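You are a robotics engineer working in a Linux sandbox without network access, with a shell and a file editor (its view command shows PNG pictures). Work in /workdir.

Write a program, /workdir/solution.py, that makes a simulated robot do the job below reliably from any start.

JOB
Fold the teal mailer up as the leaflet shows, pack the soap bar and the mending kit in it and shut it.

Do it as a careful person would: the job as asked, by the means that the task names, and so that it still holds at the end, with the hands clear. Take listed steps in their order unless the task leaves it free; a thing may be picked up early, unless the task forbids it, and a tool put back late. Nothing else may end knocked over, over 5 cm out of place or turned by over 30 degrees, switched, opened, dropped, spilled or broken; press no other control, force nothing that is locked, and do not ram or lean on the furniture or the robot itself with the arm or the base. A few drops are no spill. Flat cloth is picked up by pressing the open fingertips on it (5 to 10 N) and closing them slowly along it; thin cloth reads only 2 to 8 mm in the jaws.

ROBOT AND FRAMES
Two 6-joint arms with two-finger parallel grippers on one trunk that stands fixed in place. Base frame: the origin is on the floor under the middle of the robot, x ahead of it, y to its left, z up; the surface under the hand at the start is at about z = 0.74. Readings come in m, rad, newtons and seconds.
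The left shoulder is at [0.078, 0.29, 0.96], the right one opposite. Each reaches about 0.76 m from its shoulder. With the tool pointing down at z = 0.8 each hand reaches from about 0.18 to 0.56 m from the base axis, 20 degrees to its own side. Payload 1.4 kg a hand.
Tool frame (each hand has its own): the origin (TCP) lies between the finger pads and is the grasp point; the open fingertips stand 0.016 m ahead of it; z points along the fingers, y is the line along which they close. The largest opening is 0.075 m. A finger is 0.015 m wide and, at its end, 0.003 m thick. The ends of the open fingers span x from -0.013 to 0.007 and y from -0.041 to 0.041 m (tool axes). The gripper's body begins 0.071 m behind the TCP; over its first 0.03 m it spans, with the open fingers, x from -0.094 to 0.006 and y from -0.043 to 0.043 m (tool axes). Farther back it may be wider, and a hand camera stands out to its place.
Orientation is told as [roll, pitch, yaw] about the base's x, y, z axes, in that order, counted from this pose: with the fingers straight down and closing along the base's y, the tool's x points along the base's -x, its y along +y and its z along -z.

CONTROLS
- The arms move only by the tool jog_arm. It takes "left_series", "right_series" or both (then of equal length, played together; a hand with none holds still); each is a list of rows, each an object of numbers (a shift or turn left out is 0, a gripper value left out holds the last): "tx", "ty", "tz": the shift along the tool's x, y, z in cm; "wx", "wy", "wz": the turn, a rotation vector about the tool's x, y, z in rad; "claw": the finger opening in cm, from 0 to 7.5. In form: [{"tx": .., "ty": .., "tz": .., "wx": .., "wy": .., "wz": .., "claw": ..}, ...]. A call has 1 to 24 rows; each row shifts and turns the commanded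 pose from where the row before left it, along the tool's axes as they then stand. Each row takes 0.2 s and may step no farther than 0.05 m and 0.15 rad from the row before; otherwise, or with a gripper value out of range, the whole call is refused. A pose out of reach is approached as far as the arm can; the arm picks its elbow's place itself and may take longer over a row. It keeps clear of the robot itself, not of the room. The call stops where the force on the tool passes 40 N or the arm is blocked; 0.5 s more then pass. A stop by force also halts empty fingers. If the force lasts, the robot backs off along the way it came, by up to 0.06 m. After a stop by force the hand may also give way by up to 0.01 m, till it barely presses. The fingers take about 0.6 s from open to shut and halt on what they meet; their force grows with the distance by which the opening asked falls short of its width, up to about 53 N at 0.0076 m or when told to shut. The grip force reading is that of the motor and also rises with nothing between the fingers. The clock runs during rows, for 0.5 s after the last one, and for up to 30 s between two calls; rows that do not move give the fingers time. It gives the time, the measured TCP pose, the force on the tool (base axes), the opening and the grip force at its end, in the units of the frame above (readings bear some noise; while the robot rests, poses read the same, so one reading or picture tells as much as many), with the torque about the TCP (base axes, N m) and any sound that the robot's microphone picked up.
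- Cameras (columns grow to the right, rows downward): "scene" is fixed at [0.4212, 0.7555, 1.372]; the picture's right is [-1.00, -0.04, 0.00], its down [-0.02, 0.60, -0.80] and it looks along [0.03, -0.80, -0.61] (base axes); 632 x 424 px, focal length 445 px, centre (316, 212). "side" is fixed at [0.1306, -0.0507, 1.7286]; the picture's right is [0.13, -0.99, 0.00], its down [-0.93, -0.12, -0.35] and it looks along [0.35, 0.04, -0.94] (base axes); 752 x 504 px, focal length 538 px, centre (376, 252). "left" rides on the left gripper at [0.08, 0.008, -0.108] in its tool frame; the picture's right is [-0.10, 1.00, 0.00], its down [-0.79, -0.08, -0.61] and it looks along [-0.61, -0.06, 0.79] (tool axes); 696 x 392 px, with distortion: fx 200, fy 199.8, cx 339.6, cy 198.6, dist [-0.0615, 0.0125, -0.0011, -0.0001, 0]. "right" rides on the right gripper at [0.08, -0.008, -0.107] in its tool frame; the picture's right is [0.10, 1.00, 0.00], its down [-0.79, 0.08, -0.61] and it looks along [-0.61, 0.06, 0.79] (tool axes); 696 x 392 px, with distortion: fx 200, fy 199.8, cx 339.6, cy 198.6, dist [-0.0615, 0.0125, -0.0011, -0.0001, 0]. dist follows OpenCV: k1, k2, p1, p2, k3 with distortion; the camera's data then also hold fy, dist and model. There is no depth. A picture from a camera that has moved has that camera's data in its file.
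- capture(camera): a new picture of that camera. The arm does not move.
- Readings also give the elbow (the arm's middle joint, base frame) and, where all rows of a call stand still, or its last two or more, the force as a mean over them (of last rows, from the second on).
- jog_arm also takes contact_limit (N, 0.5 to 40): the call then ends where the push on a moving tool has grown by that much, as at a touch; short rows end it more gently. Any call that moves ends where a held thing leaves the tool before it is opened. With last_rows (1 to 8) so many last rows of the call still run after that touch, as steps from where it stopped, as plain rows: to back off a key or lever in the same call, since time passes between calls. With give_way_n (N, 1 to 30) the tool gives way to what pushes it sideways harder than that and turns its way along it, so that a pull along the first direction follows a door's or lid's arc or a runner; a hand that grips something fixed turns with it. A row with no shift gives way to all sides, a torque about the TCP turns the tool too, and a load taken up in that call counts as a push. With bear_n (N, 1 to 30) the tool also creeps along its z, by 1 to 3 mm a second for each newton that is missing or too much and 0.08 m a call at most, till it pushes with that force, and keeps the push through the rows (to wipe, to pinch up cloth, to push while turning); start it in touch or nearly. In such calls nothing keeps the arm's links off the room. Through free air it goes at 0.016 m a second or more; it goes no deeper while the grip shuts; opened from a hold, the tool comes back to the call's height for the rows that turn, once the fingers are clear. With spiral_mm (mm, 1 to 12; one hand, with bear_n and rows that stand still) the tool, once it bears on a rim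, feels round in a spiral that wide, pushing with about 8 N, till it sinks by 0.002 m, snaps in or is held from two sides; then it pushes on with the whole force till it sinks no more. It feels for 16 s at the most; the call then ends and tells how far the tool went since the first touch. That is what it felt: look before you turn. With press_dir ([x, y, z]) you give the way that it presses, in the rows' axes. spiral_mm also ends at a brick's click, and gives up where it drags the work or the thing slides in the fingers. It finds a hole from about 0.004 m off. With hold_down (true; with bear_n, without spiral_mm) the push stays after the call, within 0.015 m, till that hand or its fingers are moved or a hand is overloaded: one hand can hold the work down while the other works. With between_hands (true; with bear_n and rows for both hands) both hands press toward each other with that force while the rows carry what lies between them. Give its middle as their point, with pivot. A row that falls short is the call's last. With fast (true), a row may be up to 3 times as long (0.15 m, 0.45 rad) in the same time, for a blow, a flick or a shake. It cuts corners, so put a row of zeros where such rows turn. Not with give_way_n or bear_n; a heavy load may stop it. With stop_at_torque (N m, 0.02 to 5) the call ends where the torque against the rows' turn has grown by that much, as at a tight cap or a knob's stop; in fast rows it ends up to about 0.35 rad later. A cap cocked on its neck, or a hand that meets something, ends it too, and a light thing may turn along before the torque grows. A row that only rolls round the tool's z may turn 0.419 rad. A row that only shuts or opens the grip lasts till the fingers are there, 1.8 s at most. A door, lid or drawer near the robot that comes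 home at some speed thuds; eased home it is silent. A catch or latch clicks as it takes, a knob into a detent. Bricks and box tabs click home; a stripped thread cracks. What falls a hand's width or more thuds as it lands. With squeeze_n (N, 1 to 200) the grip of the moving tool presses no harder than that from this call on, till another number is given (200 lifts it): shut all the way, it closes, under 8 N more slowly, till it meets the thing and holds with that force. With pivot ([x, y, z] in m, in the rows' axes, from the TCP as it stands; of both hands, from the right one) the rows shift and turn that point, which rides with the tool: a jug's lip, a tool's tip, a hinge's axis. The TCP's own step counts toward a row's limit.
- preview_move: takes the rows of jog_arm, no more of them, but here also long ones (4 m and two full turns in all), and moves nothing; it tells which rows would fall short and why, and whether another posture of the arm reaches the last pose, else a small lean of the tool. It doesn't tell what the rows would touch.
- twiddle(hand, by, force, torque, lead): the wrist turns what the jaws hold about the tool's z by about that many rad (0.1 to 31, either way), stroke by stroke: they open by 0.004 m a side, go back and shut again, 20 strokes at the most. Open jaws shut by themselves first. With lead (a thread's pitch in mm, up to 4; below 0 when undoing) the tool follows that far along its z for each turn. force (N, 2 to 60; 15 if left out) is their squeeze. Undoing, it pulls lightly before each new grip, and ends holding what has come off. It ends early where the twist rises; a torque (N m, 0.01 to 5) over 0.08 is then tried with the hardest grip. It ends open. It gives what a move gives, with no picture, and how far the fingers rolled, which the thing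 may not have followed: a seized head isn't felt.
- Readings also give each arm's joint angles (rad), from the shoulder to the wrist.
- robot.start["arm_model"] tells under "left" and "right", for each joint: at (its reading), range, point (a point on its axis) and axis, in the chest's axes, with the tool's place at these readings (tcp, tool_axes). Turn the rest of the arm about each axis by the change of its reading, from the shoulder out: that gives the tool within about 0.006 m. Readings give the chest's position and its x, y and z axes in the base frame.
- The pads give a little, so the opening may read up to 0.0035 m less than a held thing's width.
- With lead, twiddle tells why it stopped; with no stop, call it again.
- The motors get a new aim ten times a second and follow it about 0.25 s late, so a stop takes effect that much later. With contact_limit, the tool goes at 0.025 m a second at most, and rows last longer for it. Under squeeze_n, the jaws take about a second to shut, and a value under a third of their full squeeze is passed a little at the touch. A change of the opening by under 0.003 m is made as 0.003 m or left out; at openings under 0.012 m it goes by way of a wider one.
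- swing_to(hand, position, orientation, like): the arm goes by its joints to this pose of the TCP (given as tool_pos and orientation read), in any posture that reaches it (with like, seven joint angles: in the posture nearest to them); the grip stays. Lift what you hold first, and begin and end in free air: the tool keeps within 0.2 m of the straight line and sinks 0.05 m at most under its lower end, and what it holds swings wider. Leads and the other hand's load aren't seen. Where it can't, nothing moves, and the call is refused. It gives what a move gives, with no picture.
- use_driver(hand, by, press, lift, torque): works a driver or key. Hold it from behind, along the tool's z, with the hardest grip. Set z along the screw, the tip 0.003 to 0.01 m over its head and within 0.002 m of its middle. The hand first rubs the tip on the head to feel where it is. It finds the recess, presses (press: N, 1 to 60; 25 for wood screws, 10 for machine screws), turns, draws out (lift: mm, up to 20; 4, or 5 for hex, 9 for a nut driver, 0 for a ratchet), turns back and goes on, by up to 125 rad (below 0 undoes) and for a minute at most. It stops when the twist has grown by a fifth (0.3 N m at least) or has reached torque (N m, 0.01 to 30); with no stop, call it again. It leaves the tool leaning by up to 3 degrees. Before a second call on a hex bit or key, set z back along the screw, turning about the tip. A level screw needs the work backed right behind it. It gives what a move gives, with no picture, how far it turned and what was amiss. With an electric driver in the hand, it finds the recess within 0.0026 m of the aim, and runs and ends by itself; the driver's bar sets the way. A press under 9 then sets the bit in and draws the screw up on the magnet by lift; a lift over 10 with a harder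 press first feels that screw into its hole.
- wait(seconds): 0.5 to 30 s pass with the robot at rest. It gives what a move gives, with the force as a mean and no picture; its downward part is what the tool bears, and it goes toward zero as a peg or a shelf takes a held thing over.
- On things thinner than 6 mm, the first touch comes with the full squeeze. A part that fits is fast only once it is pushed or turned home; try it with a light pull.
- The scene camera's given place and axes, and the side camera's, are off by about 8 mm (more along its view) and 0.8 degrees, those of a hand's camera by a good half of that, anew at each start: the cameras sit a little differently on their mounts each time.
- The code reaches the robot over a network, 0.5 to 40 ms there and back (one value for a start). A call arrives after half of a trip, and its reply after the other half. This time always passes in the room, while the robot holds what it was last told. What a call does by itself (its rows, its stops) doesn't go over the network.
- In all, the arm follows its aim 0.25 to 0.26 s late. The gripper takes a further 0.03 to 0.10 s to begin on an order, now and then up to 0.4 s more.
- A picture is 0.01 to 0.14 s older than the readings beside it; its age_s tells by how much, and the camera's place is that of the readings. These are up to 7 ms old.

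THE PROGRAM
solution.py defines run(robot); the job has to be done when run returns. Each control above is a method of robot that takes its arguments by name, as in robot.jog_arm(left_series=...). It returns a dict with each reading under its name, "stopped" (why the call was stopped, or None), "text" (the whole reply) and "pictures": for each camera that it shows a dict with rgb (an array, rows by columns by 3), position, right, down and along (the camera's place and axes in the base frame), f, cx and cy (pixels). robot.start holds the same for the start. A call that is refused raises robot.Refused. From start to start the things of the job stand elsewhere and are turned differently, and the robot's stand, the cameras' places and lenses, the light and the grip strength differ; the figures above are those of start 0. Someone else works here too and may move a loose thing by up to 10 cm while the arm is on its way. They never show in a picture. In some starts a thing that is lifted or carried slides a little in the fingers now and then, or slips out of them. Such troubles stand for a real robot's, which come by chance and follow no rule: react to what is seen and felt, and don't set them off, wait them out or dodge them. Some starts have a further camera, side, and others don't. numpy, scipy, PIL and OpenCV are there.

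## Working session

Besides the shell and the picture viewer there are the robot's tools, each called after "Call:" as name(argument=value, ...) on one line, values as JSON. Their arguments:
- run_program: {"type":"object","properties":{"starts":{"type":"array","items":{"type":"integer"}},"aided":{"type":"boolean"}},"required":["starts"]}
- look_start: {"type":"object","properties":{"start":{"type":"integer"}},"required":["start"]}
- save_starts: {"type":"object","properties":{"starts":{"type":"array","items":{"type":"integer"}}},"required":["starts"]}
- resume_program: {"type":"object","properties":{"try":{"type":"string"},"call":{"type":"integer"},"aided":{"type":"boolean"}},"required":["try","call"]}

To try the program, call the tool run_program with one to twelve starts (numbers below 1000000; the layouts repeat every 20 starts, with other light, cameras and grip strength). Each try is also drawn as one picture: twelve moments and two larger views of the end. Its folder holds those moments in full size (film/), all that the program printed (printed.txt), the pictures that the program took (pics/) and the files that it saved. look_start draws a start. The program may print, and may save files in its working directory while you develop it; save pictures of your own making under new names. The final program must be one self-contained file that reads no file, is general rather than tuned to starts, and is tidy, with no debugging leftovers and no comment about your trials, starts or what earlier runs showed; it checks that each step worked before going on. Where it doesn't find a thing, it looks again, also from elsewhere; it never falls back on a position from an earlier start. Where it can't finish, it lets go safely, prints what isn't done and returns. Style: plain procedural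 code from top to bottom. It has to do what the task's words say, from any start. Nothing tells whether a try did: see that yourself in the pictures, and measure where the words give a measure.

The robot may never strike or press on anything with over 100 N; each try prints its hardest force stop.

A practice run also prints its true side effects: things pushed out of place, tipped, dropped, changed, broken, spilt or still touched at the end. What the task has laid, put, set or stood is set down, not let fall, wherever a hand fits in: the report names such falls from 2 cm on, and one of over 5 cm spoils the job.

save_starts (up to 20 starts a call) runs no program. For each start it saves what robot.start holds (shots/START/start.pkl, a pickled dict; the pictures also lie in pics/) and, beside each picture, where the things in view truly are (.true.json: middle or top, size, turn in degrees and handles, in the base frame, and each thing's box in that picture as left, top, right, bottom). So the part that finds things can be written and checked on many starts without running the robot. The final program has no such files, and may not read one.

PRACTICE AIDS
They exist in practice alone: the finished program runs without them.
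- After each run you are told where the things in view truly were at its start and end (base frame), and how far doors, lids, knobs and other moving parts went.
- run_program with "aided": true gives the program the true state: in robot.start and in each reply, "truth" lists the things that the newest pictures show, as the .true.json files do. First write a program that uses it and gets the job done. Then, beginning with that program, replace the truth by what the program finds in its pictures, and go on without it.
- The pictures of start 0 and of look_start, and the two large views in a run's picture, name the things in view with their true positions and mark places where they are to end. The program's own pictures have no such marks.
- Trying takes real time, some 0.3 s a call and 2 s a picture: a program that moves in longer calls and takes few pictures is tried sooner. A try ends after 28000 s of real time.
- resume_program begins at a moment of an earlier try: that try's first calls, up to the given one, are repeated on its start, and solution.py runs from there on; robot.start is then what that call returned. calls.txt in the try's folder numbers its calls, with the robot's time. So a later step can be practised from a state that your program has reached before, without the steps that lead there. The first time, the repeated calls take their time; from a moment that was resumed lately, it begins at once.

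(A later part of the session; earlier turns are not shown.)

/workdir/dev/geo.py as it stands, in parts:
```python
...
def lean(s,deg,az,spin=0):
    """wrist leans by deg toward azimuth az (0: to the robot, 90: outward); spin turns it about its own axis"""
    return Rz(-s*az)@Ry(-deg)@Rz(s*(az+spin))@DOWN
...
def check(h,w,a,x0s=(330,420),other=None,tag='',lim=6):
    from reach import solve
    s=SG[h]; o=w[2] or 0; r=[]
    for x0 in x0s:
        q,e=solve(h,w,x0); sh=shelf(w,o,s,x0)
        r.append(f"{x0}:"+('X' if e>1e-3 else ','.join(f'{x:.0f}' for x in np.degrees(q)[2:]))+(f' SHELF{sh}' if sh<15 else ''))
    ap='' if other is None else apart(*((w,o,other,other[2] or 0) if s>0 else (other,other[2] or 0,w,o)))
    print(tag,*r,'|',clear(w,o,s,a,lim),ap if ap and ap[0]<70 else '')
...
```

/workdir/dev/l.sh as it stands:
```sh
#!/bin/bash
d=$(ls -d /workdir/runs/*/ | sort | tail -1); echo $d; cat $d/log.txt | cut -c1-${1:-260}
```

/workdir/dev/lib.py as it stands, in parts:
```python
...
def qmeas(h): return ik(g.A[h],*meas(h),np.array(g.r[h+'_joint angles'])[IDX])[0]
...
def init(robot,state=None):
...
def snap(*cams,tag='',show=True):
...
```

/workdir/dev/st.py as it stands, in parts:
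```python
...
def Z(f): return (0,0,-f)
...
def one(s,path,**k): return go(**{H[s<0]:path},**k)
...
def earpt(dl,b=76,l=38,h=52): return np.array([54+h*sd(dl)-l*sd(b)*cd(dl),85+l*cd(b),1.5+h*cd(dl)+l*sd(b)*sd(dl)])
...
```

Call:
resume_program(try="042_start0", call=131, aided=true)

```text
start 0: the program ran to its end; ended at 256 s after 8 calls; force stops 0; side effects: mailer is still touched; mailer left side is still touched; mailer left inner is still touched; picture: runs/043_start0/film.png
truly, at the start (base frame, m): teal mailer middle [0.369, -0.019, 0.741], turned -100.0 degrees; soap bar middle [0.449, 0.33, 0.749], turned 41.0 degrees; teal mailer inside top [0.373, -0.02, 0.743], turned -100.0 degrees; mending kit middle [0.491, -0.334, 0.749], turned -180.0 degrees; teal mailer right outer wall middle [0.347, -0.137, 0.741], turned to -0.0 degrees (shut 90.0, open 0.0); teal mailer right front ear middle [0.266, -0.111, 0.741], turned to -0.0 degrees (shut 90.0, open 0.0); teal mailer right wall top middle [0.341, -0.171, 0.741], turned to 0.0 degrees (shut 90.0, open 0.0); teal mailer right inner wall middle [0.335, -0.205, 0.741], turned to 0.0 degrees (shut 90.0, open 0.0); teal mailer left front ear middle [0.306, 0.103, 0.741], turned to -0.0 degrees (shut 90.0, open 0.0); teal mailer right back ear middle [0.432, -0.141, 0.741], turned to 0.0 degrees (shut 90.0, open 0.0); teal mailer front wall middle [0.285, -0.004, 0.741], turned to 0.0 degrees (shut 90.0, open 0.0); teal mailer left wall top middle [0.397, 0.133, 0.741], turned to 0.0 degrees (shut 90.0, open 0.0); teal mailer left outer wall middle [0.391, 0.099, 0.741], turned to -0.0 degrees (shut 90.0, open 0.0); teal mailer left inner wall middle [0.403, 0.167, 0.741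], turned to 0.0 degrees (shut 90.0, open 0.0); teal mailer back wall middle [0.453, -0.035, 0.741], turned to -0.0 degrees (shut 90.0, open 0.0); teal mailer right lid wing middle [0.518, -0.148, 0.741], turned to 0.0 degrees (shut 90.0, open 0.0)
truly, at the end (base frame, m): teal mailer middle [0.443, -0.003, 0.741], turned -91.0 degrees; soap bar middle [0.448, 0.329, 0.749], turned 41.0 degrees; teal mailer inside top [0.447, -0.003, 0.743], turned -91.0 degrees; mending kit middle [0.491, -0.334, 0.749], turned -180.0 degrees; teal mailer left wall top middle [0.443, 0.072, 0.806], turned to 38.0 degrees (shut 90.0, open 0.0); teal mailer left inner wall middle [0.443, 0.042, 0.795], turned to 68.1 degrees (shut 90.0, open 0.0); teal mailer left outer wall middle [0.443, 0.08, 0.773], turned to 99.7 degrees (shut 90.0, open 0.0); teal mailer left front ear middle [0.396, 0.071, 0.778], turned to 118.8 degrees (shut 90.0, open 0.0); teal mailer right front ear middle [0.397, -0.091, 0.779], turned to 80.7 degrees (shut 90.0, open 0.0); teal mailer left back ear middle [0.491, 0.071, 0.778], turned to 115.4 degrees (shut 90.0, open 0.0); teal mailer right back ear middle [0.489, -0.096, 0.778], turned to 70.5 degrees (shut 90.0, open 0.0); teal mailer right outer wall middle [0.441, -0.123, 0.742], turned to 0.0 degrees (shut 90.0, open 0.0); teal mailer front wall middle [0.376, -0.002, 0.77], turned to 65.7 degrees (shut 90.0, open 0.0); teal mailer back wall middle [0.511, -0.003, 0.77], turned to 63.8 degrees (shut 90.0, open 0.0); teal mailer right wall top middle [0.441, -0.157, 0.742], turned to 15.2 degrees (shut 90.0, open 0.0); teal mailer left lid wing middle [0.542, 0.095, 0.848], turned to 18.7 degrees (shut 90.0, open 0.0)
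truly, parts that move: teal mailer right outer wall turns from 90 (shut) to 0 (open) degrees: -0 at the start, -0 to -0 on the way, 0 at the end; teal mailer right front ear turns from 90 (shut) to 0 (open) degrees: -0 at the start, -0 to 80.7 on the way, 80.7 at the end; teal mailer right wall top turns from 90 (shut) to 0 (open) degrees: 0 at the start, 0 to 15.2 on the way, 15.2 at the end; teal mailer right inner wall turns from 90 (shut) to 0 (open) degrees: 0 at the start, 0 to 1.5 on the way, 1.5 at the end; teal mailer left front ear turns from 90 (shut) to 0 (open) degrees: -0 at the start, -0 to 119.7 on the way, 118.8 at the end; teal mailer right back ear turns from 90 (shut) to 0 (open) degrees: 0 at the start, 0 to 70.5 on the way, 70.5 at the end; teal mailer front wall turns from 90 (shut) to 0 (open) degrees: 0 at the start, 0 to 71.6 on the way, 65.7 at the end; teal mailer left wall top turns from 90 (shut) to 0 (open) degrees: 0 at the start, 0 to 63.7 on the way, 38 at the end
```

```bash
cd /workdir; dev/l.sh 150
```

```text
/workdir/runs/043_start0/
#132 r65,30 L-11,121,96 e-3,-4,2 F0,0,0 o39.6 | F=72 B=65 Lo=61 Lt=27 Li=16 Lfe=79 Lbe=74 Lw=19 Rt=15 Rfe=81 Rbe=70 B+lid~64 | b 0,0,1 y0 t0
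#133 r90,40 L-11,72,84 e-3,-6,6 F0,0,-1 o64.6 | F=70 B=65 Lo=90 Lt=25 Li=15 Lfe=90 Lbe=89 Lw=19 Rt=15 Rfe=81 Rbe=70 B+lid~64 | b 0,0,1 y0 t0
#134 snap scene  F=70 B=65 Lo=90 Lt=25 Li=15 Lfe=90 Lbe=89 Lw=19 Rt=15 Rfe=81 Rbe=70 B+lid~64 | b 0,0,1 y0 t0
#135 r92,65 L-10,64,65 e-2,-3,4 F0,-2,-3 o72.9 | F=70 B=65 Lo=96 Lt=34 Li=21 Lfe=106 Lbe=103 Lw=19 Rt=15 Rfe=81 Rbe=70 B+lid~64 | b 0,0,1 y0 t0
#136 r92,90 L-9,60,53 e-1,-4,3 F0,-2,-3 o65.1 | F=68 B=65 Lo=98 Lt=56 Li=22 Lfe=115 Lbe=111 Lw=19 Rt=15 Rfe=81 Rbe=70 B+lid~64 | b 0,0,1 y0 t0
#137 snap scene  F=68 B=65 Lo=98 Lt=56 Li=22 Lfe=115 Lbe=111 Lw=19 Rt=15 Rfe=81 Rbe=70 B+lid~64 | b 0,0,1 y0 t0
#138 r90,115 L-9,61,46 e-1,-6,6 F1,-3,-4 o51.5 | F=67 B=65 Lo=100 Lt=64 Li=34 Lfe=120 Lbe=117 Lw=19 Rt=15 Rfe=81 Rbe=70 B+lid~64 | b 0,0,1 y0 t0
#139 r90,140 L-5,63,53 e3,-9,22 F4,-6,-12 o39.3 | F=66 B=64 Lo=100 Lt=38 Li=68 Lfe=119 Lbe=115 Lw=19 Rt=15 Rfe=81 Rbe=70 B+lid~63 | b 0,0,1 y0 t0 stop
stopped in row 3 (left hand): the held thing left the tool; the commanded pose is now the measured one
```

View /workdir/v/m0.png

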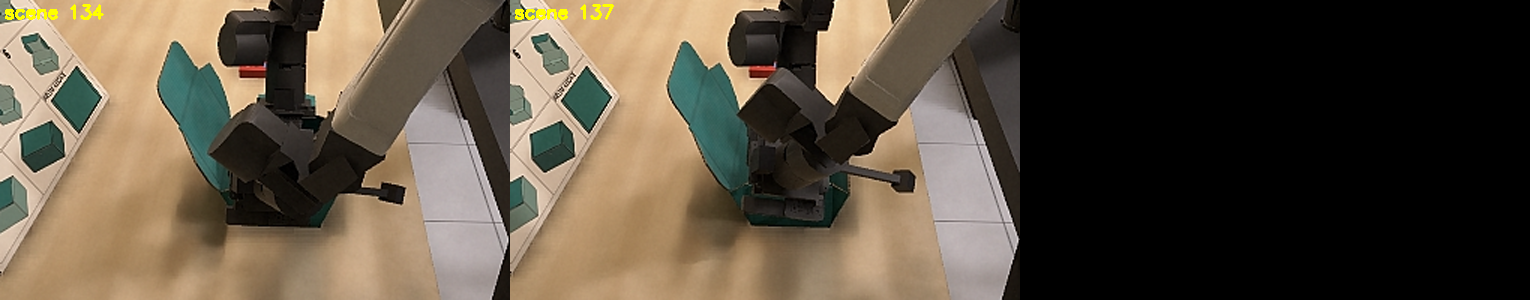

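```bash
cd /workdir; cat >> dev/st.py <<'E'
def vp(s,dl,F=0,dz=0,o=None,t=56,b=78,l=36):
    p=earpt(dl,b,l,53); return W([0,s*p[1],p[2]+dz],lean(s,t,90,-90),min(2*p[0]-5,75) if o is None else o,Z(F),(-15,0,2))
def vhold(s,dl):
    one(s,[vp(s,dl,0,50),vp(s,dl,0,8)],quiet=True); snap('scene',H[s<0])
    one(s,[vp(s,dl),vp(s,dl,6)],v=30,w=0.3,tag='touch')
    for a,f in((dl*.66,8),(dl*.33,10),(0,12)): one(s,vp(s,a,f),v=10,w=0.3,hold=1,tag='draw')
    snap('scene',H[s<0])
E
cat > dev/r7.py <<'E'
from st import *
init(None,('041_start0',124))
for t in (45,56,62):
  for dl in (20,0):
    a=dict(F=90-dl,B=90-dl,Lfe=78,Lbe=78,Rfe=78,Rbe=78,Rt=15,Ri=2,Lw=19)
    w=vp(-1,dl,t=t); check('right',w,a,(380,440),tag=f't{t} dl{dl} o{w[2]:.0f}',lim=12)
E
cd dev; python r7.py; cd ..; cat > solution.py <<'E'
import sys; sys.path.insert(0,'/workdir/dev')
from st import *
def run(robot):
    init(robot,('041_start0',124))
    go(left=W([-10,170,130],T(1,40,10),0),quiet=True); vhold(-1,21)
E
```

```text
t45 dl20 o73 380:123,12,48,-64 440:105,22,47,-68 | f/Rfe -3, f/Rbe -3 
t45 dl0 o33 380:123,10,48,-64 440:106,21,47,-68 | f/Rfe -3, g/Rfe 12, f/Rbe -3, g/Rbe 12, body/lid 10, body/Rw 10 
t56 dl20 o73 380:126,3,37,-65 440:109,15,36,-68 | f/Rfe -4, f/Rbe -4 
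t56 dl0 o33 380:127,2,37,-65 440:109,13,36,-68 | f/Rfe -3, f/Rbe -3, body/Rw 10 
t62 dl20 o73 380:128,-2,31,-64 440:111,10,30,-68 | cam/table 9, f/Rfe -4, f/Rbe -4 
t62 dl0 o33 380:128,-4,31,-64 440:111,8,30,-68 | cam/table 0, f/Rfe -3, f/Rbe -3, body/Rw 10, cam/Ri 9 
```

Call:
resume_program(try="041_start0", call=124, aided=true)

```text
start 0: the program ran to its end; ended at 244 s after 10 calls; force stops 0; side effects: mailer right front ear is still touched; mailer right back ear is still touched; picture: runs/044_start0/film.png
truly, at the start (base frame, m): teal mailer middle [0.369, -0.019, 0.741], turned -100.0 degrees; soap bar middle [0.449, 0.33, 0.749], turned 41.0 degrees; teal mailer inside top [0.373, -0.02, 0.743], turned -100.0 degrees; mending kit middle [0.491, -0.334, 0.749], turned -180.0 degrees; teal mailer right outer wall middle [0.347, -0.137, 0.741], turned to -0.0 degrees (shut 90.0, open 0.0); teal mailer right front ear middle [0.266, -0.111, 0.741], turned to -0.0 degrees (shut 90.0, open 0.0); teal mailer right wall top middle [0.341, -0.171, 0.741], turned to 0.0 degrees (shut 90.0, open 0.0); teal mailer right inner wall middle [0.335, -0.205, 0.741], turned to 0.0 degrees (shut 90.0, open 0.0); teal mailer left front ear middle [0.306, 0.103, 0.741], turned to -0.0 degrees (shut 90.0, open 0.0); teal mailer right back ear middle [0.432, -0.141, 0.741], turned to 0.0 degrees (shut 90.0, open 0.0); teal mailer front wall middle [0.285, -0.004, 0.741], turned to 0.0 degrees (shut 90.0, open 0.0); teal mailer left wall top middle [0.397, 0.133, 0.741], turned to 0.0 degrees (shut 90.0, open 0.0); teal mailer left outer wall middle [0.391, 0.099, 0.741], turned to -0.0 degrees (shut 90.0, open 0.0); teal mailer left inner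 wall middle [0.403, 0.167, 0.741], turned to 0.0 degrees (shut 90.0, open 0.0); teal mailer back wall middle [0.453, -0.035, 0.741], turned to -0.0 degrees (shut 90.0, open 0.0); teal mailer right lid wing middle [0.518, -0.148, 0.741], turned to 0.0 degrees (shut 90.0, open 0.0)
truly, at the end (base frame, m): teal mailer middle [0.449, 0.002, 0.742], turned -91.0 degrees; soap bar middle [0.449, 0.33, 0.749], turned 41.0 degrees; teal mailer inside top [0.453, 0.002, 0.744], turned -91.0 degrees; mending kit middle [0.491, -0.334, 0.749], turned -180.0 degrees; teal mailer right back ear middle [0.48, -0.093, 0.773], turned to 69.4 degrees (shut 90.0, open 0.0); teal mailer right front ear middle [0.406, -0.089, 0.777], turned to 75.8 degrees (shut 90.0, open 0.0); teal mailer right outer wall middle [0.446, -0.118, 0.742], turned to 1.0 degrees (shut 90.0, open 0.0); teal mailer right wall top middle [0.446, -0.153, 0.743], turned to 15.2 degrees (shut 90.0, open 0.0); teal mailer right lid wing middle [0.507, -0.101, 0.857], turned to -1.2 degrees (shut 90.0, open 0.0); teal mailer right inner wall middle [0.445, -0.186, 0.753], turned to 1.5 degrees (shut 90.0, open 0.0); teal mailer left lid wing middle [0.503, 0.099, 0.859], turned to 18.7 degrees (shut 90.0, open 0.0); teal mailer back wall middle [0.505, 0.0, 0.774], turned to 86.8 degrees (shut 90.0, open 0.0); teal mailer front wall middle [0.385, 0.003, 0.772], turned to 72.1 degrees (shut 90.0, open 0.0); teal mailer lid middle [0.509, -0.001, 0.857], turned to 0.8 degrees (shut 90.0, open 0.0); teal mailer left inner wall middle [0.453, 0.189, 0.755], turned to 6.8 degrees (shut 90.0, open 0.0); teal mailer left front ear middle [0.41, 0.092, 0.779], turned to 78.9 degrees (shut 90.0, open 0.0)
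truly, parts that move: teal mailer right outer wall turns from 90 (shut) to 0 (open) degrees: -0 at the start, -0 to 1 on the way, 1 at the end; teal mailer right front ear turns from 90 (shut) to 0 (open) degrees: -0 at the start, -0 to 96.2 on the way, 75.8 at the end; teal mailer right wall top turns from 90 (shut) to 0 (open) degrees: 0 at the start, 0 to 15.2 on the way, 15.2 at the end; teal mailer right inner wall turns from 90 (shut) to 0 (open) degrees: 0 at the start, 0 to 1.5 on the way, 1.5 at the end; teal mailer left front ear turns from 90 (shut) to 0 (open) degrees: -0 at the start, -0 to 79 on the way, 78.9 at the end; teal mailer right back ear turns from 90 (shut) to 0 (open) degrees: 0 at the start, 0 to 80.2 on the way, 69.4 at the end; teal mailer front wall turns from 90 (shut) to 0 (open) degrees: 0 at the start, 0 to 73.7 on the way, 72.1 at the end; teal mailer left wall top turns from 90 (shut) to 0 (open) degrees: 0 at the start, 0 to 11.9 on the way, 11.9 at the end
```

```bash
cd /workdir; dev/l.sh 150
```

```text
/workdir/runs/044_start0/
#128 snap scene right  F=73 B=62 Lt=12 Li=7 Lfe=79 Lw=19 Rt=15 Ri=2 Rfe=88 Rbe=72 Rw=-1 B+lid~61 | b -0,1,2 y0 t0
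#129 touch R11,-81,60 e11,8,17 F-2,-1,-8 | F=74 B=54 Lt=12 Li=7 Lfe=79 Rt=15 Ri=2 Rfe=96 Rbe=79 Rw=-1 B+lid~54 | b -0,1,2 y0 t0
#130 draw R13,-81,59 e13,8,18 F-2,-1,-10 o59.8 | F=72 B=59 Lt=12 Li=7 Lfe=79 Rt=15 Ri=2 Rfe=81 Rbe=79 Rw=-1 B+lid~57 | b -0,1,2 y0 t1
#131 draw R12,-80,58 e12,9,20 F-1,-1,-13 o45.3 | F=72 B=65 Li=7 Lfe=79 Lw=19 Rt=15 Ri=2 Rfe=81 Rbe=80 Rw=-1 B+lid~64 | b -0,1,2 y0 t0
#132 draw R4,-83,50 e4,6,15 F0,1,-15 o32.0 | F=72 B=87 Li=7 Lfe=79 Lw=19 Ro=1 Rt=15 Ri=2 Rfe=76 Rbe=69 Rw=-1 B+lid~88 | b 6,5,2 y0 t0
#134 snap scene right  F=72 B=87 Li=7 Lfe=79 Lw=19 Ro=1 Rt=15 Ri=2 Rfe=76 Rbe=69 Rw=-1 B+lid~88 | b 6,5,2 y0 t0
```

View /workdir/v/m0.png

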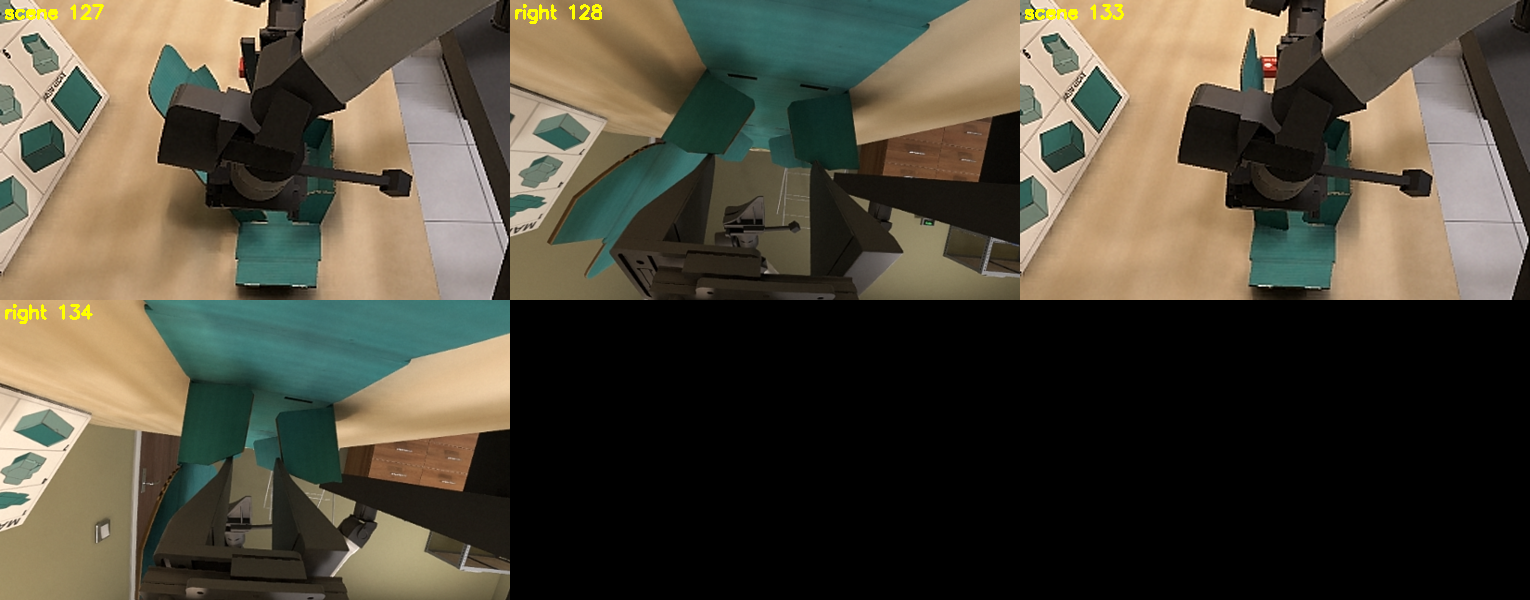

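```bash
cd /workdir; cat > dev/r7.py <<'E'
from st import *
init(None,('041_start0',124))
for t,sp,tip in ((40,90,(-15,0,2)),(50,90,(-15,0,2)),(56,90,(-15,0,2)),(56,-90,(6,0,4)),(62,-90,(6,0,4)),(66,-90,(6,0,4))):
  for dl in (20,0):
    a=dict(F=90-dl,B=90-dl,Lfe=78,Lbe=78,Rfe=78,Rbe=78,Rt=15,Ri=2,Lw=19)
    p=earpt(dl,78,36,53); w=W([0,-p[1],p[2]],lean(-1,t,90,sp),min(2*p[0]-5,75),tip=tip)
    check('right',w,a,(380,440,480),tag=f't{t} {sp} dl{dl} o{w[2]:.0f}',lim=25)
E
cd dev; python r7.py
```

```text
t40 90 dl20 o73 380:124,13,51,107 440:106,23,51,105 480:93,31,51,103 | f/Rbe -1, g/Rbe 13, f/Rfe -1, g/Rfe 13 
t40 90 dl0 o33 380:124,12,51,107 440:107,22,51,105 480:93,29,51,103 | f/lid 25, f/Rbe -2, f/Rfe -2, f/Rw 23, g/lid 25, g/Rbe 11, g/Rfe 11, g/Rw 19, body/Rw 10 
t50 90 dl20 o73 380:125,6,41,106 440:108,18,41,104 480:95,25,41,102 | f/Rbe -1, g/Rbe 13, f/Rfe -1, g/Rfe 13, body/Ri 24 
t50 90 dl0 o33 380:125,5,41,106 440:108,16,41,104 480:95,24,41,102 | f/Rbe -2, f/Rfe -2, f/Rw 23, g/Rbe 12, g/Rfe 12, g/Rw 19, g/Ri 18, body/Rw 10, body/Ri 17 
t56 90 dl20 o73 380:126,2,35,106 440:109,14,35,104 480:96,22,35,102 | f/Rbe -1, g/Rbe 12, g/Ri 18, f/Rfe -1, g/Rfe 12, body/Ri 17 
t56 90 dl0 o33 380:126,0,35,106 440:108,12,35,104 480:95,21,35,102 | f/Rbe -2, f/Rfe -2, f/Rw 23, g/Rbe 12, g/Rfe 12, g/Rw 19, g/Ri 10, body/Rw 10, body/Ri 10 
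t56 -90 dl20 o73 380:126,5,37,-62 440:108,16,36,-66 480:95,24,36,-68 | f/F 24, f/Rfe -1, g/Rfe 14, f/B 25, f/Rbe -1, g/Rbe 14 
t56 -90 dl0 o33 380:126,3,37,-62 440:109,14,36,-66 480:96,22,36,-68 | f/Rbe -1, f/Rfe -1, g/Rbe 14, g/Rfe 14, f/Rw 23, g/lid 21, g/tuck 20, g/Rw 19, body/lid 22, body/tuck 18, body/Rw 10, wrist/Rw 22, cam/Ri 21 
t62 -90 dl20 o73 380:128,-0,31,-62 440:110,11,30,-66 480:97,19,30,-68 | f/F 25, f/Rfe -1, g/Rfe 14, f/B 25, f/Rbe -1, g/Rbe 14, cam/Ri 15 
t62 -90 dl0 o33 380:128,-2,31,-62 440:111,10,30,-66 480:98,18,30,-68 | cam/table 20, f/Rbe -1, f/Rfe -1, g/Rbe 15, g/Rfe 15, f/Rw 23, g/lid 24, g/Rw 19, body/Rw 10, cam/Ri 11 
t66 -90 dl20 o73 380:129,-5,27,-61 440:112,8,26,-65 480:99,16,26,-67 | cam/table 19, f/Rfe -1, g/Rfe 14, f/B 25, f/Rbe -1, g/Rbe 14, cam/Ri 9 
t66 -90 dl0 o33 380:129,-7,27,-61 440:112,6,26,-65 480:99,14,26,-67 | cam/table 10, f/Rbe -1, f/Rfe -1, g/Rbe 15, g/Rfe 15, f/Rw 23, g/Rw 19, body/Rw 10, cam/Ri 5, stick/Ri 24 
```

```bash
cd /workdir; sed -i 's/def vp(s,dl,F=0,dz=0,o=None,t=56/def vp(s,dl,F=0,dz=0,o=None,t=50/; s/lean(s,t,90,-90),min(2\*p\[0\]-5/lean(s,t,90,90),min(2*p[0]-5/' dev/st.py; cat > solution.py <<'E'
import sys; sys.path.insert(0,'/workdir/dev')
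from st import *
def run(robot):
    init(robot,('041_start0',124))
    go(left=W([-10,220,130],T(1,50,10),0),right=[W([-10,-180,130],lean(-1,35,90,0),69),W([-10,-160,120],lean(-1,45,90,60),69)],quiet=True); vhold(-1,21)
E
```

```text
(no output)
```

Call:
resume_program(try="041_start0", call=124, aided=true)

```text
start 0: the program ran to its end; ended at 246 s after 11 calls; force stops 0; side effects: mailer right front ear is still touched; mailer right back ear is still touched; picture: runs/045_start0/film.png
truly, at the start (base frame, m): teal mailer middle [0.369, -0.019, 0.741], turned -100.0 degrees; soap bar middle [0.449, 0.33, 0.749], turned 41.0 degrees; teal mailer inside top [0.373, -0.02, 0.743], turned -100.0 degrees; mending kit middle [0.491, -0.334, 0.749], turned -180.0 degrees; teal mailer right outer wall middle [0.347, -0.137, 0.741], turned to -0.0 degrees (shut 90.0, open 0.0); teal mailer right front ear middle [0.266, -0.111, 0.741], turned to -0.0 degrees (shut 90.0, open 0.0); teal mailer right wall top middle [0.341, -0.171, 0.741], turned to 0.0 degrees (shut 90.0, open 0.0); teal mailer right inner wall middle [0.335, -0.205, 0.741], turned to 0.0 degrees (shut 90.0, open 0.0); teal mailer left front ear middle [0.306, 0.103, 0.741], turned to -0.0 degrees (shut 90.0, open 0.0); teal mailer right back ear middle [0.432, -0.141, 0.741], turned to 0.0 degrees (shut 90.0, open 0.0); teal mailer front wall middle [0.285, -0.004, 0.741], turned to 0.0 degrees (shut 90.0, open 0.0); teal mailer left wall top middle [0.397, 0.133, 0.741], turned to 0.0 degrees (shut 90.0, open 0.0); teal mailer left outer wall middle [0.391, 0.099, 0.741], turned to -0.0 degrees (shut 90.0, open 0.0); teal mailer left inner wall middle [0.403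, 0.167, 0.741], turned to 0.0 degrees (shut 90.0, open 0.0); teal mailer back wall middle [0.453, -0.035, 0.741], turned to -0.0 degrees (shut 90.0, open 0.0); teal mailer right lid wing middle [0.518, -0.148, 0.741], turned to 0.0 degrees (shut 90.0, open 0.0)
truly, at the end (base frame, m): teal mailer middle [0.442, -0.003, 0.742], turned -91.0 degrees; soap bar middle [0.449, 0.33, 0.749], turned 41.0 degrees; teal mailer inside top [0.446, -0.003, 0.743], turned -91.0 degrees; mending kit middle [0.491, -0.334, 0.749], turned -180.0 degrees; teal mailer right front ear middle [0.412, -0.091, 0.771], turned to 81.4 degrees (shut 90.0, open 0.0); teal mailer right back ear middle [0.48, -0.096, 0.776], turned to 71.1 degrees (shut 90.0, open 0.0); teal mailer right outer wall middle [0.441, -0.123, 0.742], turned to 0.6 degrees (shut 90.0, open 0.0); teal mailer right lid wing middle [0.521, -0.104, 0.854], turned to -1.2 degrees (shut 90.0, open 0.0); teal mailer right wall top middle [0.441, -0.157, 0.743], turned to 15.2 degrees (shut 90.0, open 0.0); teal mailer front wall middle [0.39, -0.002, 0.773], turned to 92.1 degrees (shut 90.0, open 0.0); teal mailer back wall middle [0.503, -0.003, 0.773], turned to 77.9 degrees (shut 90.0, open 0.0); teal mailer right inner wall middle [0.441, -0.19, 0.753], turned to 1.5 degrees (shut 90.0, open 0.0); teal mailer lid middle [0.521, -0.003, 0.854], turned to -0.7 degrees (shut 90.0, open 0.0); teal mailer left inner wall middle [0.444, 0.185, 0.754], turned to 6.8 degrees (shut 90.0, open 0.0); teal mailer left lid wing middle [0.515, 0.096, 0.856], turned to 18.7 degrees (shut 90.0, open 0.0); teal mailer left wall top middle [0.444, 0.152, 0.743], turned to 11.9 degrees (shut 90.0, open 0.0)
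truly, parts that move: teal mailer right outer wall turns from 90 (shut) to 0 (open) degrees: -0 at the start, -0 to 0.6 on the way, 0.6 at the end; teal mailer right front ear turns from 90 (shut) to 0 (open) degrees: -0 at the start, -0 to 82.8 on the way, 81.4 at the end; teal mailer right wall top turns from 90 (shut) to 0 (open) degrees: 0 at the start, 0 to 15.2 on the way, 15.2 at the end; teal mailer right inner wall turns from 90 (shut) to 0 (open) degrees: 0 at the start, 0 to 1.5 on the way, 1.5 at the end; teal mailer left front ear turns from 90 (shut) to 0 (open) degrees: -0 at the start, -0 to 79 on the way, 79 at the end; teal mailer right back ear turns from 90 (shut) to 0 (open) degrees: 0 at the start, 0 to 71.1 on the way, 71.1 at the end; teal mailer front wall turns from 90 (shut) to 0 (open) degrees: 0 at the start, 0 to 92.1 on the way, 92.1 at the end; teal mailer left wall top turns from 90 (shut) to 0 (open) degrees: 0 at the start, 0 to 11.9 on the way, 11.9 at the end
```

```bash
cd /workdir; dev/l.sh 150
```

```text
/workdir/runs/045_start0/
#129 snap scene right  F=72 B=67 Lt=12 Li=7 Lw=19 Rt=15 Ri=2 Rfe=81 Rbe=70 Rw=-1 B+lid~67 | b 0,0,1 y0 t0
#130 touch R-3,-73,65 e-3,-1,-1 F-1,0,-5 | F=72 B=67 Lt=12 Li=7 Lw=19 Rt=15 Ri=2 Rfe=83 Rbe=71 Rw=-1 B+lid~67 | b 0,0,1 y0 t0
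#131 draw R-4,-73,63 e-4,-1,-1 F0,0,-7 o60.3 | F=78 B=69 Lt=12 Li=7 Lw=19 Rt=15 Ri=2 Rfe=83 Rbe=71 Rw=-1 B+lid~68 | b 0,0,1 y0 t0
#132 draw R-4,-74,60 e-4,-1,-1 F-1,0,-9 o45.3 | F=85 B=73 Lt=12 Li=7 Lw=19 Rt=15 Ri=2 Rfe=82 Rbe=71 Rw=-1 B+lid~72 | b 0,0,1 y0 t0
#133 draw R-3,-74,56 e-3,-2,-1 F-1,0,-11 o32.2 | F=92 B=78 Lt=12 Li=7 Lw=19 Rt=15 Ri=2 Rfe=81 Rbe=71 Rw=-1 B+lid~77 | b -1,-0,2 y0 t0
#135 snap scene right  F=92 B=78 Lt=12 Li=7 Lw=19 Rt=15 Ri=2 Rfe=81 Rbe=71 Rw=-1 B+lid~77 | b -1,-0,2 y0 t0
```

View /workdir/v/m0.png

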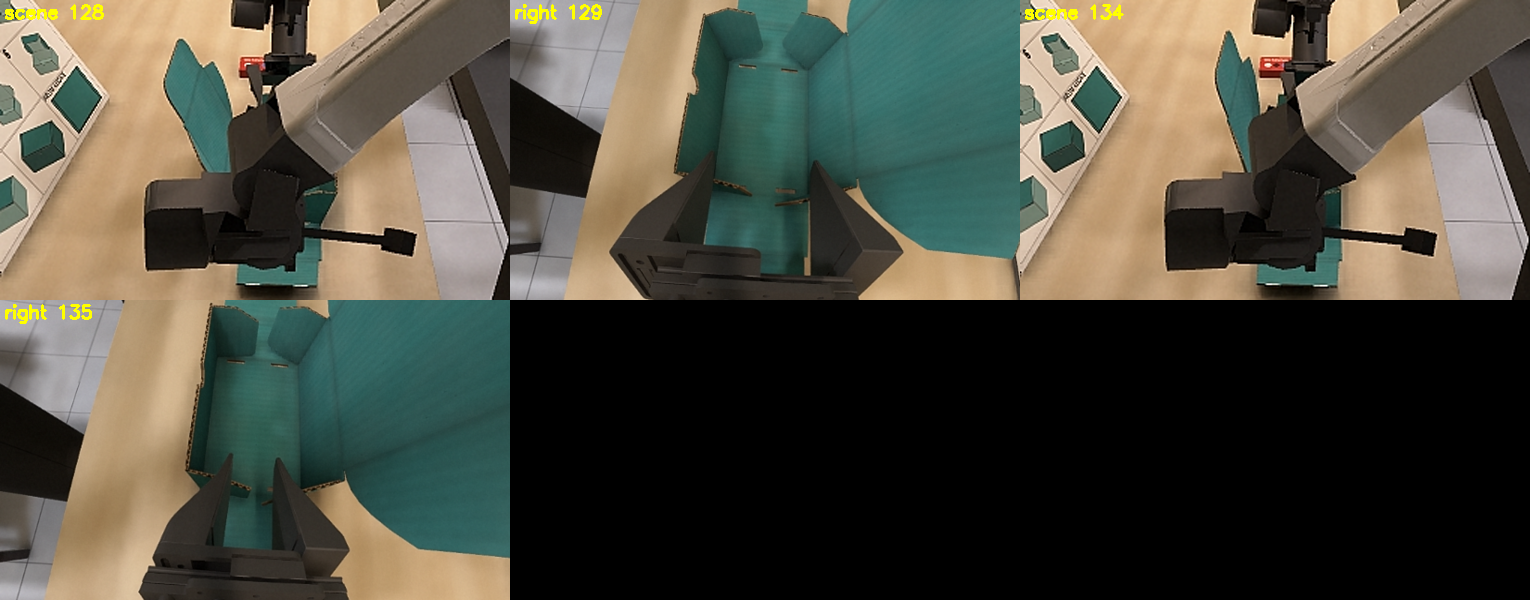

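```bash
cd /workdir; cat > solution.py <<'E'
import sys; sys.path.insert(0,'/workdir/dev')
from st import *
def run(robot):
    init(robot,('045_start0',130)); s=-1
    one(s,vp(s,21,15),v=10,w=0.3,hold=1,tag='press')
    for a,f in((14,17),(7,19),(0,20)): one(s,vp(s,a,f),v=10,w=0.3,hold=1,tag='draw')
    one(s,vp(s,0,20,o=24),v=10,w=0.3,hold=1,tag='draw')
    snap('right')
E
```

```text
(no output)
```

Call:
resume_program(try="045_start0", call=130, aided=true)

```text
start 0: the program ran to its end; ended at 248 s after 6 calls; force stops 0; side effects: mailer right front ear is still touched; picture: runs/046_start0/film.png
truly, at the start (base frame, m): teal mailer middle [0.369, -0.019, 0.741], turned -100.0 degrees; soap bar middle [0.449, 0.33, 0.749], turned 41.0 degrees; teal mailer inside top [0.373, -0.02, 0.743], turned -100.0 degrees; mending kit middle [0.491, -0.334, 0.749], turned -180.0 degrees; teal mailer right outer wall middle [0.347, -0.137, 0.741], turned to -0.0 degrees (shut 90.0, open 0.0); teal mailer right front ear middle [0.266, -0.111, 0.741], turned to -0.0 degrees (shut 90.0, open 0.0); teal mailer right wall top middle [0.341, -0.171, 0.741], turned to 0.0 degrees (shut 90.0, open 0.0); teal mailer right inner wall middle [0.335, -0.205, 0.741], turned to 0.0 degrees (shut 90.0, open 0.0); teal mailer left front ear middle [0.306, 0.103, 0.741], turned to -0.0 degrees (shut 90.0, open 0.0); teal mailer right back ear middle [0.432, -0.141, 0.741], turned to 0.0 degrees (shut 90.0, open 0.0); teal mailer front wall middle [0.285, -0.004, 0.741], turned to 0.0 degrees (shut 90.0, open 0.0); teal mailer left wall top middle [0.397, 0.133, 0.741], turned to 0.0 degrees (shut 90.0, open 0.0); teal mailer left outer wall middle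 [0.391, 0.099, 0.741], turned to -0.0 degrees (shut 90.0, open 0.0); teal mailer left inner wall middle [0.403, 0.167, 0.741], turned to 0.0 degrees (shut 90.0, open 0.0); teal mailer back wall middle [0.453, -0.035, 0.741], turned to -0.0 degrees (shut 90.0, open 0.0); teal mailer right lid wing middle [0.518, -0.148, 0.741], turned to 0.0 degrees (shut 90.0, open 0.0)
truly, at the end (base frame, m): teal mailer middle [0.442, -0.003, 0.742], turned -91.0 degrees; soap bar middle [0.449, 0.33, 0.749], turned 41.0 degrees; teal mailer inside top [0.446, -0.003, 0.743], turned -91.0 degrees; mending kit middle [0.491, -0.334, 0.749], turned -180.0 degrees; teal mailer right front ear middle [0.413, -0.091, 0.77], turned to 81.6 degrees (shut 90.0, open 0.0); teal mailer right back ear middle [0.483, -0.096, 0.777], turned to 70.0 degrees (shut 90.0, open 0.0); teal mailer right outer wall middle [0.441, -0.123, 0.741], turned to 0.1 degrees (shut 90.0, open 0.0); teal mailer right wall top middle [0.441, -0.157, 0.742], turned to 15.2 degrees (shut 90.0, open 0.0); teal mailer right lid wing middle [0.53, -0.104, 0.852], turned to -1.2 degrees (shut 90.0, open 0.0); teal mailer front wall middle [0.39, -0.002, 0.773], turned to 92.6 degrees (shut 90.0, open 0.0); teal mailer right inner wall middle [0.441, -0.19, 0.752], turned to 1.5 degrees (shut 90.0, open 0.0); teal mailer back wall middle [0.506, -0.003, 0.772], turned to 73.0 degrees (shut 90.0, open 0.0); teal mailer lid middle [0.53, -0.004, 0.852], turned to -0.4 degrees (shut 90.0, open 0.0); teal mailer left inner wall middle [0.444, 0.185, 0.753], turned to 6.8 degrees (shut 90.0, open 0.0); teal mailer left wall top middle [0.444, 0.152, 0.742], turned to 11.9 degrees (shut 90.0, open 0.0); teal mailer left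 lid wing middle [0.524, 0.095, 0.854], turned to 18.7 degrees (shut 90.0, open 0.0)
truly, parts that move: teal mailer right outer wall turns from 90 (shut) to 0 (open) degrees: -0 at the start, -0 to 2 on the way, 0.1 at the end; teal mailer right front ear turns from 90 (shut) to 0 (open) degrees: -0 at the start, -0 to 82.8 on the way, 81.6 at the end; teal mailer right wall top turns from 90 (shut) to 0 (open) degrees: 0 at the start, 0 to 15.2 on the way, 15.2 at the end; teal mailer right inner wall turns from 90 (shut) to 0 (open) degrees: 0 at the start, 0 to 1.5 on the way, 1.5 at the end; teal mailer left front ear turns from 90 (shut) to 0 (open) degrees: -0 at the start, -0 to 79 on the way, 79 at the end; teal mailer right back ear turns from 90 (shut) to 0 (open) degrees: 0 at the start, 0 to 70.6 on the way, 70 at the end; teal mailer front wall turns from 90 (shut) to 0 (open) degrees: 0 at the start, 0 to 92.6 on the way, 92.6 at the end; teal mailer left wall top turns from 90 (shut) to 0 (open) degrees: 0 at the start, 0 to 11.9 on the way, 11.9 at the end
```

```bash
cd /workdir; dev/l.sh 150
```

```text
/workdir/runs/046_start0/
#131 press R-4,-74,62 e-4,-2,-4 F-1,0,-13 | F=72 B=67 Lt=12 Li=7 Lw=19 Rt=15 Ri=2 Rfe=83 Rbe=70 Rw=-1 B+lid~67 | b 0,0,1 y0 t0
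#132 draw R-4,-74,60 e-4,-2,-4 F-1,0,-15 o59.6 | F=78 B=74 Lt=12 Li=7 Lw=19 Rt=15 Ri=2 Rfe=83 Rbe=70 Rw=-1 B+lid~73 | b 0,0,1 y0 t0
#133 draw R-4,-76,55 e-4,-4,-5 F-2,0,-16 o44.6 | F=87 B=79 Lt=12 Li=7 Lw=19 Ro=2 Rt=15 Ri=2 Rfe=82 Rbe=70 Rw=-1 B+lid~78 | b -1,-0,3 y0 t1
#134 draw R-5,-76,52 e-5,-3,-5 F-1,1,-18 o32.2 | F=92 B=83 Lt=12 Li=7 Lw=19 Rt=15 Ri=2 Rfe=82 Rbe=70 Rw=-1 B+lid~83 | b -1,-0,3 y0 t1
#135 draw R-7,-75,51 e-7,-3,-6 F-1,1,-18 o23.9 | F=93 B=73 Lt=12 Li=7 Lw=19 Rt=15 Ri=2 Rfe=82 Rbe=70 Rw=-1 B+lid~72 | b -1,-0,2 y0 t0
#136 snap right  F=93 B=73 Lt=12 Li=7 Lw=19 Rt=15 Ri=2 Rfe=82 Rbe=70 Rw=-1 B+lid~72 | b -1,-0,2 y0 t0
```

```bash
cd /workdir; python - <<'E'
import re
s=open('dev/st.py').read()
s=s[:s.rindex('def vp(')]+'''def vp(s,dl,F=0,dz=0,o=None,t=50,b=78,l=36,du=0,sp=0):
    p=earpt(dl,b,l,53); return W([du,s*p[1],p[2]+dz],lean(s,t,90,90+sp),min(2*p[0]-5,75) if o is None else o,Z(F),(-15,0,2))
def tq(h): return (g.q[h]-g.b[h]-qmeas(h))[5]*10
def vhold(s,dl,du=0):
    h=H[s<0]
    one(s,[vp(s,dl,0,50),vp(s,dl,0,8)],quiet=True)
    du-=(now(h)[0]-des(h)[0])[0]
    one(s,[vp(s,dl,du=du),vp(s,dl,6,du=du)],v=30,w=0.3,tag='touch'); sp=0
    for a,f in((dl,14),(dl*.66,16),(dl*.33,18),(0,18),(0,18),(0,18)):
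        one(s,vp(s,a,f,du=du,sp=sp),v=10,w=0.3,hold=1,tag=f'draw {sp:.1f}'); t=tq(h); log('  tq',round(t,3)); sp+=s*np.degrees(t/10)*2.5
    snap(h)
'''
open('dev/st.py','w').write(s)
E
cat > dev/r7.py <<'E'
from st import *
init(None,('045_start0',129))
for sp in(0,5): print(np.degrees(M2q('right',vp(-1,0,sp=sp),g.qd['right'])[0]))
E
cd dev; python r7.py; cd ..
cat > solution.py <<'E'
import sys; sys.path.insert(0,'/workdir/dev')
from st import *
def run(robot):
    init(robot,('045_start0',129)); s=-1
    vhold(-1,21)
E
```

```text
[  8.   45.1 109.1  14.4  39.  105.8]
[  8.   44.7 109.9  13.9  39.  110.9]
```

Call:
resume_program(try="045_start0", call=129, aided=true)

```text
start 0: the program ran to its end; ended at 251 s after 9 calls; force stops 0; side effects: mailer right front ear is still touched; mailer right back ear is still touched; picture: runs/047_start0/film.png
truly, at the start (base frame, m): teal mailer middle [0.369, -0.019, 0.741], turned -100.0 degrees; soap bar middle [0.449, 0.33, 0.749], turned 41.0 degrees; teal mailer inside top [0.373, -0.02, 0.743], turned -100.0 degrees; mending kit middle [0.491, -0.334, 0.749], turned -180.0 degrees; teal mailer right outer wall middle [0.347, -0.137, 0.741], turned to -0.0 degrees (shut 90.0, open 0.0); teal mailer right front ear middle [0.266, -0.111, 0.741], turned to -0.0 degrees (shut 90.0, open 0.0); teal mailer right wall top middle [0.341, -0.171, 0.741], turned to 0.0 degrees (shut 90.0, open 0.0); teal mailer right inner wall middle [0.335, -0.205, 0.741], turned to 0.0 degrees (shut 90.0, open 0.0); teal mailer left front ear middle [0.306, 0.103, 0.741], turned to -0.0 degrees (shut 90.0, open 0.0); teal mailer right back ear middle [0.432, -0.141, 0.741], turned to 0.0 degrees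 (shut 90.0, open 0.0); teal mailer front wall middle [0.285, -0.004, 0.741], turned to 0.0 degrees (shut 90.0, open 0.0); teal mailer left wall top middle [0.397, 0.133, 0.741], turned to 0.0 degrees (shut 90.0, open 0.0); teal mailer left outer wall middle [0.391, 0.099, 0.741], turned to -0.0 degrees (shut 90.0, open 0.0); teal mailer left inner wall middle [0.403, 0.167, 0.741], turned to 0.0 degrees (shut 90.0, open 0.0); teal mailer back wall middle [0.453, -0.035, 0.741], turned to -0.0 degrees (shut 90.0, open 0.0); teal mailer right lid wing middle [0.518, -0.148, 0.741], turned to 0.0 degrees (shut 90.0, open 0.0)
truly, at the end (base frame, m): teal mailer middle [0.454, 0.005, 0.742], turned -96.0 degrees; soap bar middle [0.449, 0.33, 0.749], turned 41.0 degrees; teal mailer inside top [0.458, 0.004, 0.743], turned -96.0 degrees; mending kit middle [0.491, -0.334, 0.749], turned -180.0 degrees; teal mailer right front ear middle [0.402, -0.086, 0.777], turned to 65.7 degrees (shut 90.0, open 0.0); teal mailer right back ear middle [0.476, -0.095, 0.77], turned to 59.9 degrees (shut 90.0, open 0.0); teal mailer right outer wall middle [0.442, -0.115, 0.741], turned to 0.2 degrees (shut 90.0, open 0.0); teal mailer right lid wing middle [0.492, -0.1, 0.857], turned to -1.2 degrees (shut 90.0, open 0.0); teal mailer right wall top middle [0.439, -0.149, 0.742], turned to 15.1 degrees (shut 90.0, open 0.0); teal mailer right inner wall middle [0.435, -0.182, 0.752], turned to 1.5 degrees (shut 90.0, open 0.0); teal mailer back wall middle [0.506, -0.001, 0.773], turned to 92.9 degrees (shut 90.0, open 0.0); teal mailer front wall middle [0.39, 0.011, 0.771], turned to 71.7 degrees (shut 90.0, open 0.0); teal mailer lid middle [0.502, 0.0, 0.857], turned to 0.0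 degrees (shut 90.0, open 0.0); teal mailer left inner wall middle [0.472, 0.191, 0.753], turned to 6.8 degrees (shut 90.0, open 0.0); teal mailer left lid wing middle [0.504, 0.099, 0.857], turned to 18.7 degrees (shut 90.0, open 0.0); teal mailer left wall top middle [0.469, 0.159, 0.742], turned to 11.9 degrees (shut 90.0, open 0.0)
truly, parts that move: teal mailer right outer wall turns from 90 (shut) to 0 (open) degrees: -0 at the start, -0 to 0.9 on the way, 0.2 at the end; teal mailer right front ear turns from 90 (shut) to 0 (open) degrees: -0 at the start, -0 to 80.8 on the way, 65.7 at the end; teal mailer right wall top turns from 90 (shut) to 0 (open) degrees: 0 at the start, 0 to 15.2 on the way, 15.1 at the end; teal mailer right inner wall turns from 90 (shut) to 0 (open) degrees: 0 at the start, 0 to 1.5 on the way, 1.5 at the end; teal mailer left front ear turns from 90 (shut) to 0 (open) degrees: -0 at the start, -0 to 79 on the way, 79 at the end; teal mailer right back ear turns from 90 (shut) to 0 (open) degrees: 0 at the start, 0 to 70.5 on the way, 59.9 at the end; teal mailer front wall turns from 90 (shut) to 0 (open) degrees: 0 at the start, 0 to 78.5 on the way, 71.7 at the end; teal mailer left wall top turns from 90 (shut) to 0 (open) degrees: 0 at the start, 0 to 11.9 on the way, 11.9 at the end
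```

```bash
cd /workdir; dev/l.sh 100
```

```text
/workdir/runs/047_start0/
#131 touch R5,-74,65 e1,-2,-1 F0,0,-5 | F=74 B=65 Lt=12 Li=7 Lw=19 Rt=15 Ri=2 Rfe=81 Rbe=70 Rw=-1 B+
#132 draw 0.0 R6,-74,62 e2,-2,-4 F0,0,-12 | F=76 B=64 Lt=12 Li=7 Lw=19 Rt=15 Ri=2 Rfe=80 Rbe=70 Rw=-
  tq 0.108
#133 draw -1.5 R7,-75,60 e3,-3,-4 F0,1,-14 o60.0 | F=78 B=69 Lt=12 Li=7 Lw=19 Rt=15 Ri=2 Rfe=78 Rbe=
  tq 0.182
#134 draw -4.1 R6,-77,57 e3,-5,-4 F0,2,-16 o45.1 | F=78 B=76 Lt=12 Li=7 Lw=19 Rt=15 Ri=2 Rfe=76 Rbe=
  tq 0.164
#135 draw -6.5 R-1,-76,50 e-3,-4,-7 F1,2,-16 o32.2 | F=72 B=93 Lt=12 Li=7 Lw=19 Rt=15 Ri=2 Rfe=66 Rb
  tq 0.274
#136 draw -10.4 R-2,-77,49 e-3,-4,-8 F1,2,-16 o32.2 | F=72 B=93 Lt=12 Li=7 Lw=19 Rt=15 Ri=2 Rfe=66 R
  tq 0.191
#137 draw -13.2 R-3,-77,48 e-3,-5,-9 F0,2,-16 o32.2 | F=72 B=93 Lt=12 Li=7 Lw=19 Rt=15 Ri=2 Rfe=66 R
  tq 0.155
#138 snap right  F=72 B=93 Lt=12 Li=7 Lw=19 Rt=15 Ri=2 Rfe=66 Rbe=60 Rw=-1 B+lid~93 | b 11,8,2 y-5 t
```

```bash
cd /workdir; cut -c1-170 runs/039_start0/log.txt
```

```text
#78 hold R-14,-46,-4 e-9,-6,-7 F0,-1,-20 | F=21 B=66 Lbe=-1 Rt=16 Ri=2 Rfe=1 Rbe=-1 B+lid~66 | b 1,-2,1 y-1 t0
#79 under L-107,21,8 e-2,-1,-2 F1,0,-1 | F=21 B=66 Lt=12 Rt=16 Ri=2 Rfe=1 Rbe=-1 B+lid~66 | b 1,-2,1 y-1 t0
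#80 f35 L-98,21,27 e1,-1,0 F2,0,0 | F=38 B=66 Lt=12 Rt=16 Ri=2 Rfe=1 Rbe=-1 B+lid~66 | b 1,-2,1 y-1 t0
#81 f55 L-89,21,39 e-1,-1,-2 F2,0,2 | F=51 B=66 Lt=12 Rt=16 Ri=2 Rfe=1 Rbe=-1 B+lid~66 | b 1,-2,1 y-1 t0
#82 f75 L-74,21,48 e-2,-1,-2 F4,0,0 | F=66 B=66 Lt=12 Rt=16 Ri=2 Rfe=1 Rbe=-1 B+lid~66 | b 1,-2,1 y-1 t0
#83 f90 L-60,22,52 e-1,0,-2 F4,0,0 | F=83 B=66 Lt=12 Rt=16 Ri=2 Rfe=1 Rbe=-1 B+lid~66 | b 1,-2,1 y-1 t0
#84 f105 L-46,22,52 e-1,0,-1 F5,0,-3 | F=100 B=66 Lbe=-1 Rt=16 Ri=2 Rfe=1 Rbe=-1 B+lid~66 | b 1,-2,1 y-1 t0
#85 snap scene  F=100 B=66 Lbe=-1 Rt=16 Ri=2 Rfe=1 Rbe=-1 B+lid~66 | b 1,-2,1 y-1 t0
#86 ease L-87,22,41 e-3,0,-3 F0,1,1 | F=55 B=66 Lt=12 Rt=16 Ri=2 Rfe=1 Rbe=-1 B+lid~66 | b 1,-2,1 y-1 t0
#88 snap scene  F=50 B=66 Lbe=-1 Rt=16 Ri=2 Rfe=1 Rbe=-1 B+lid~66 | b 1,-2,1 y-1 t0
```

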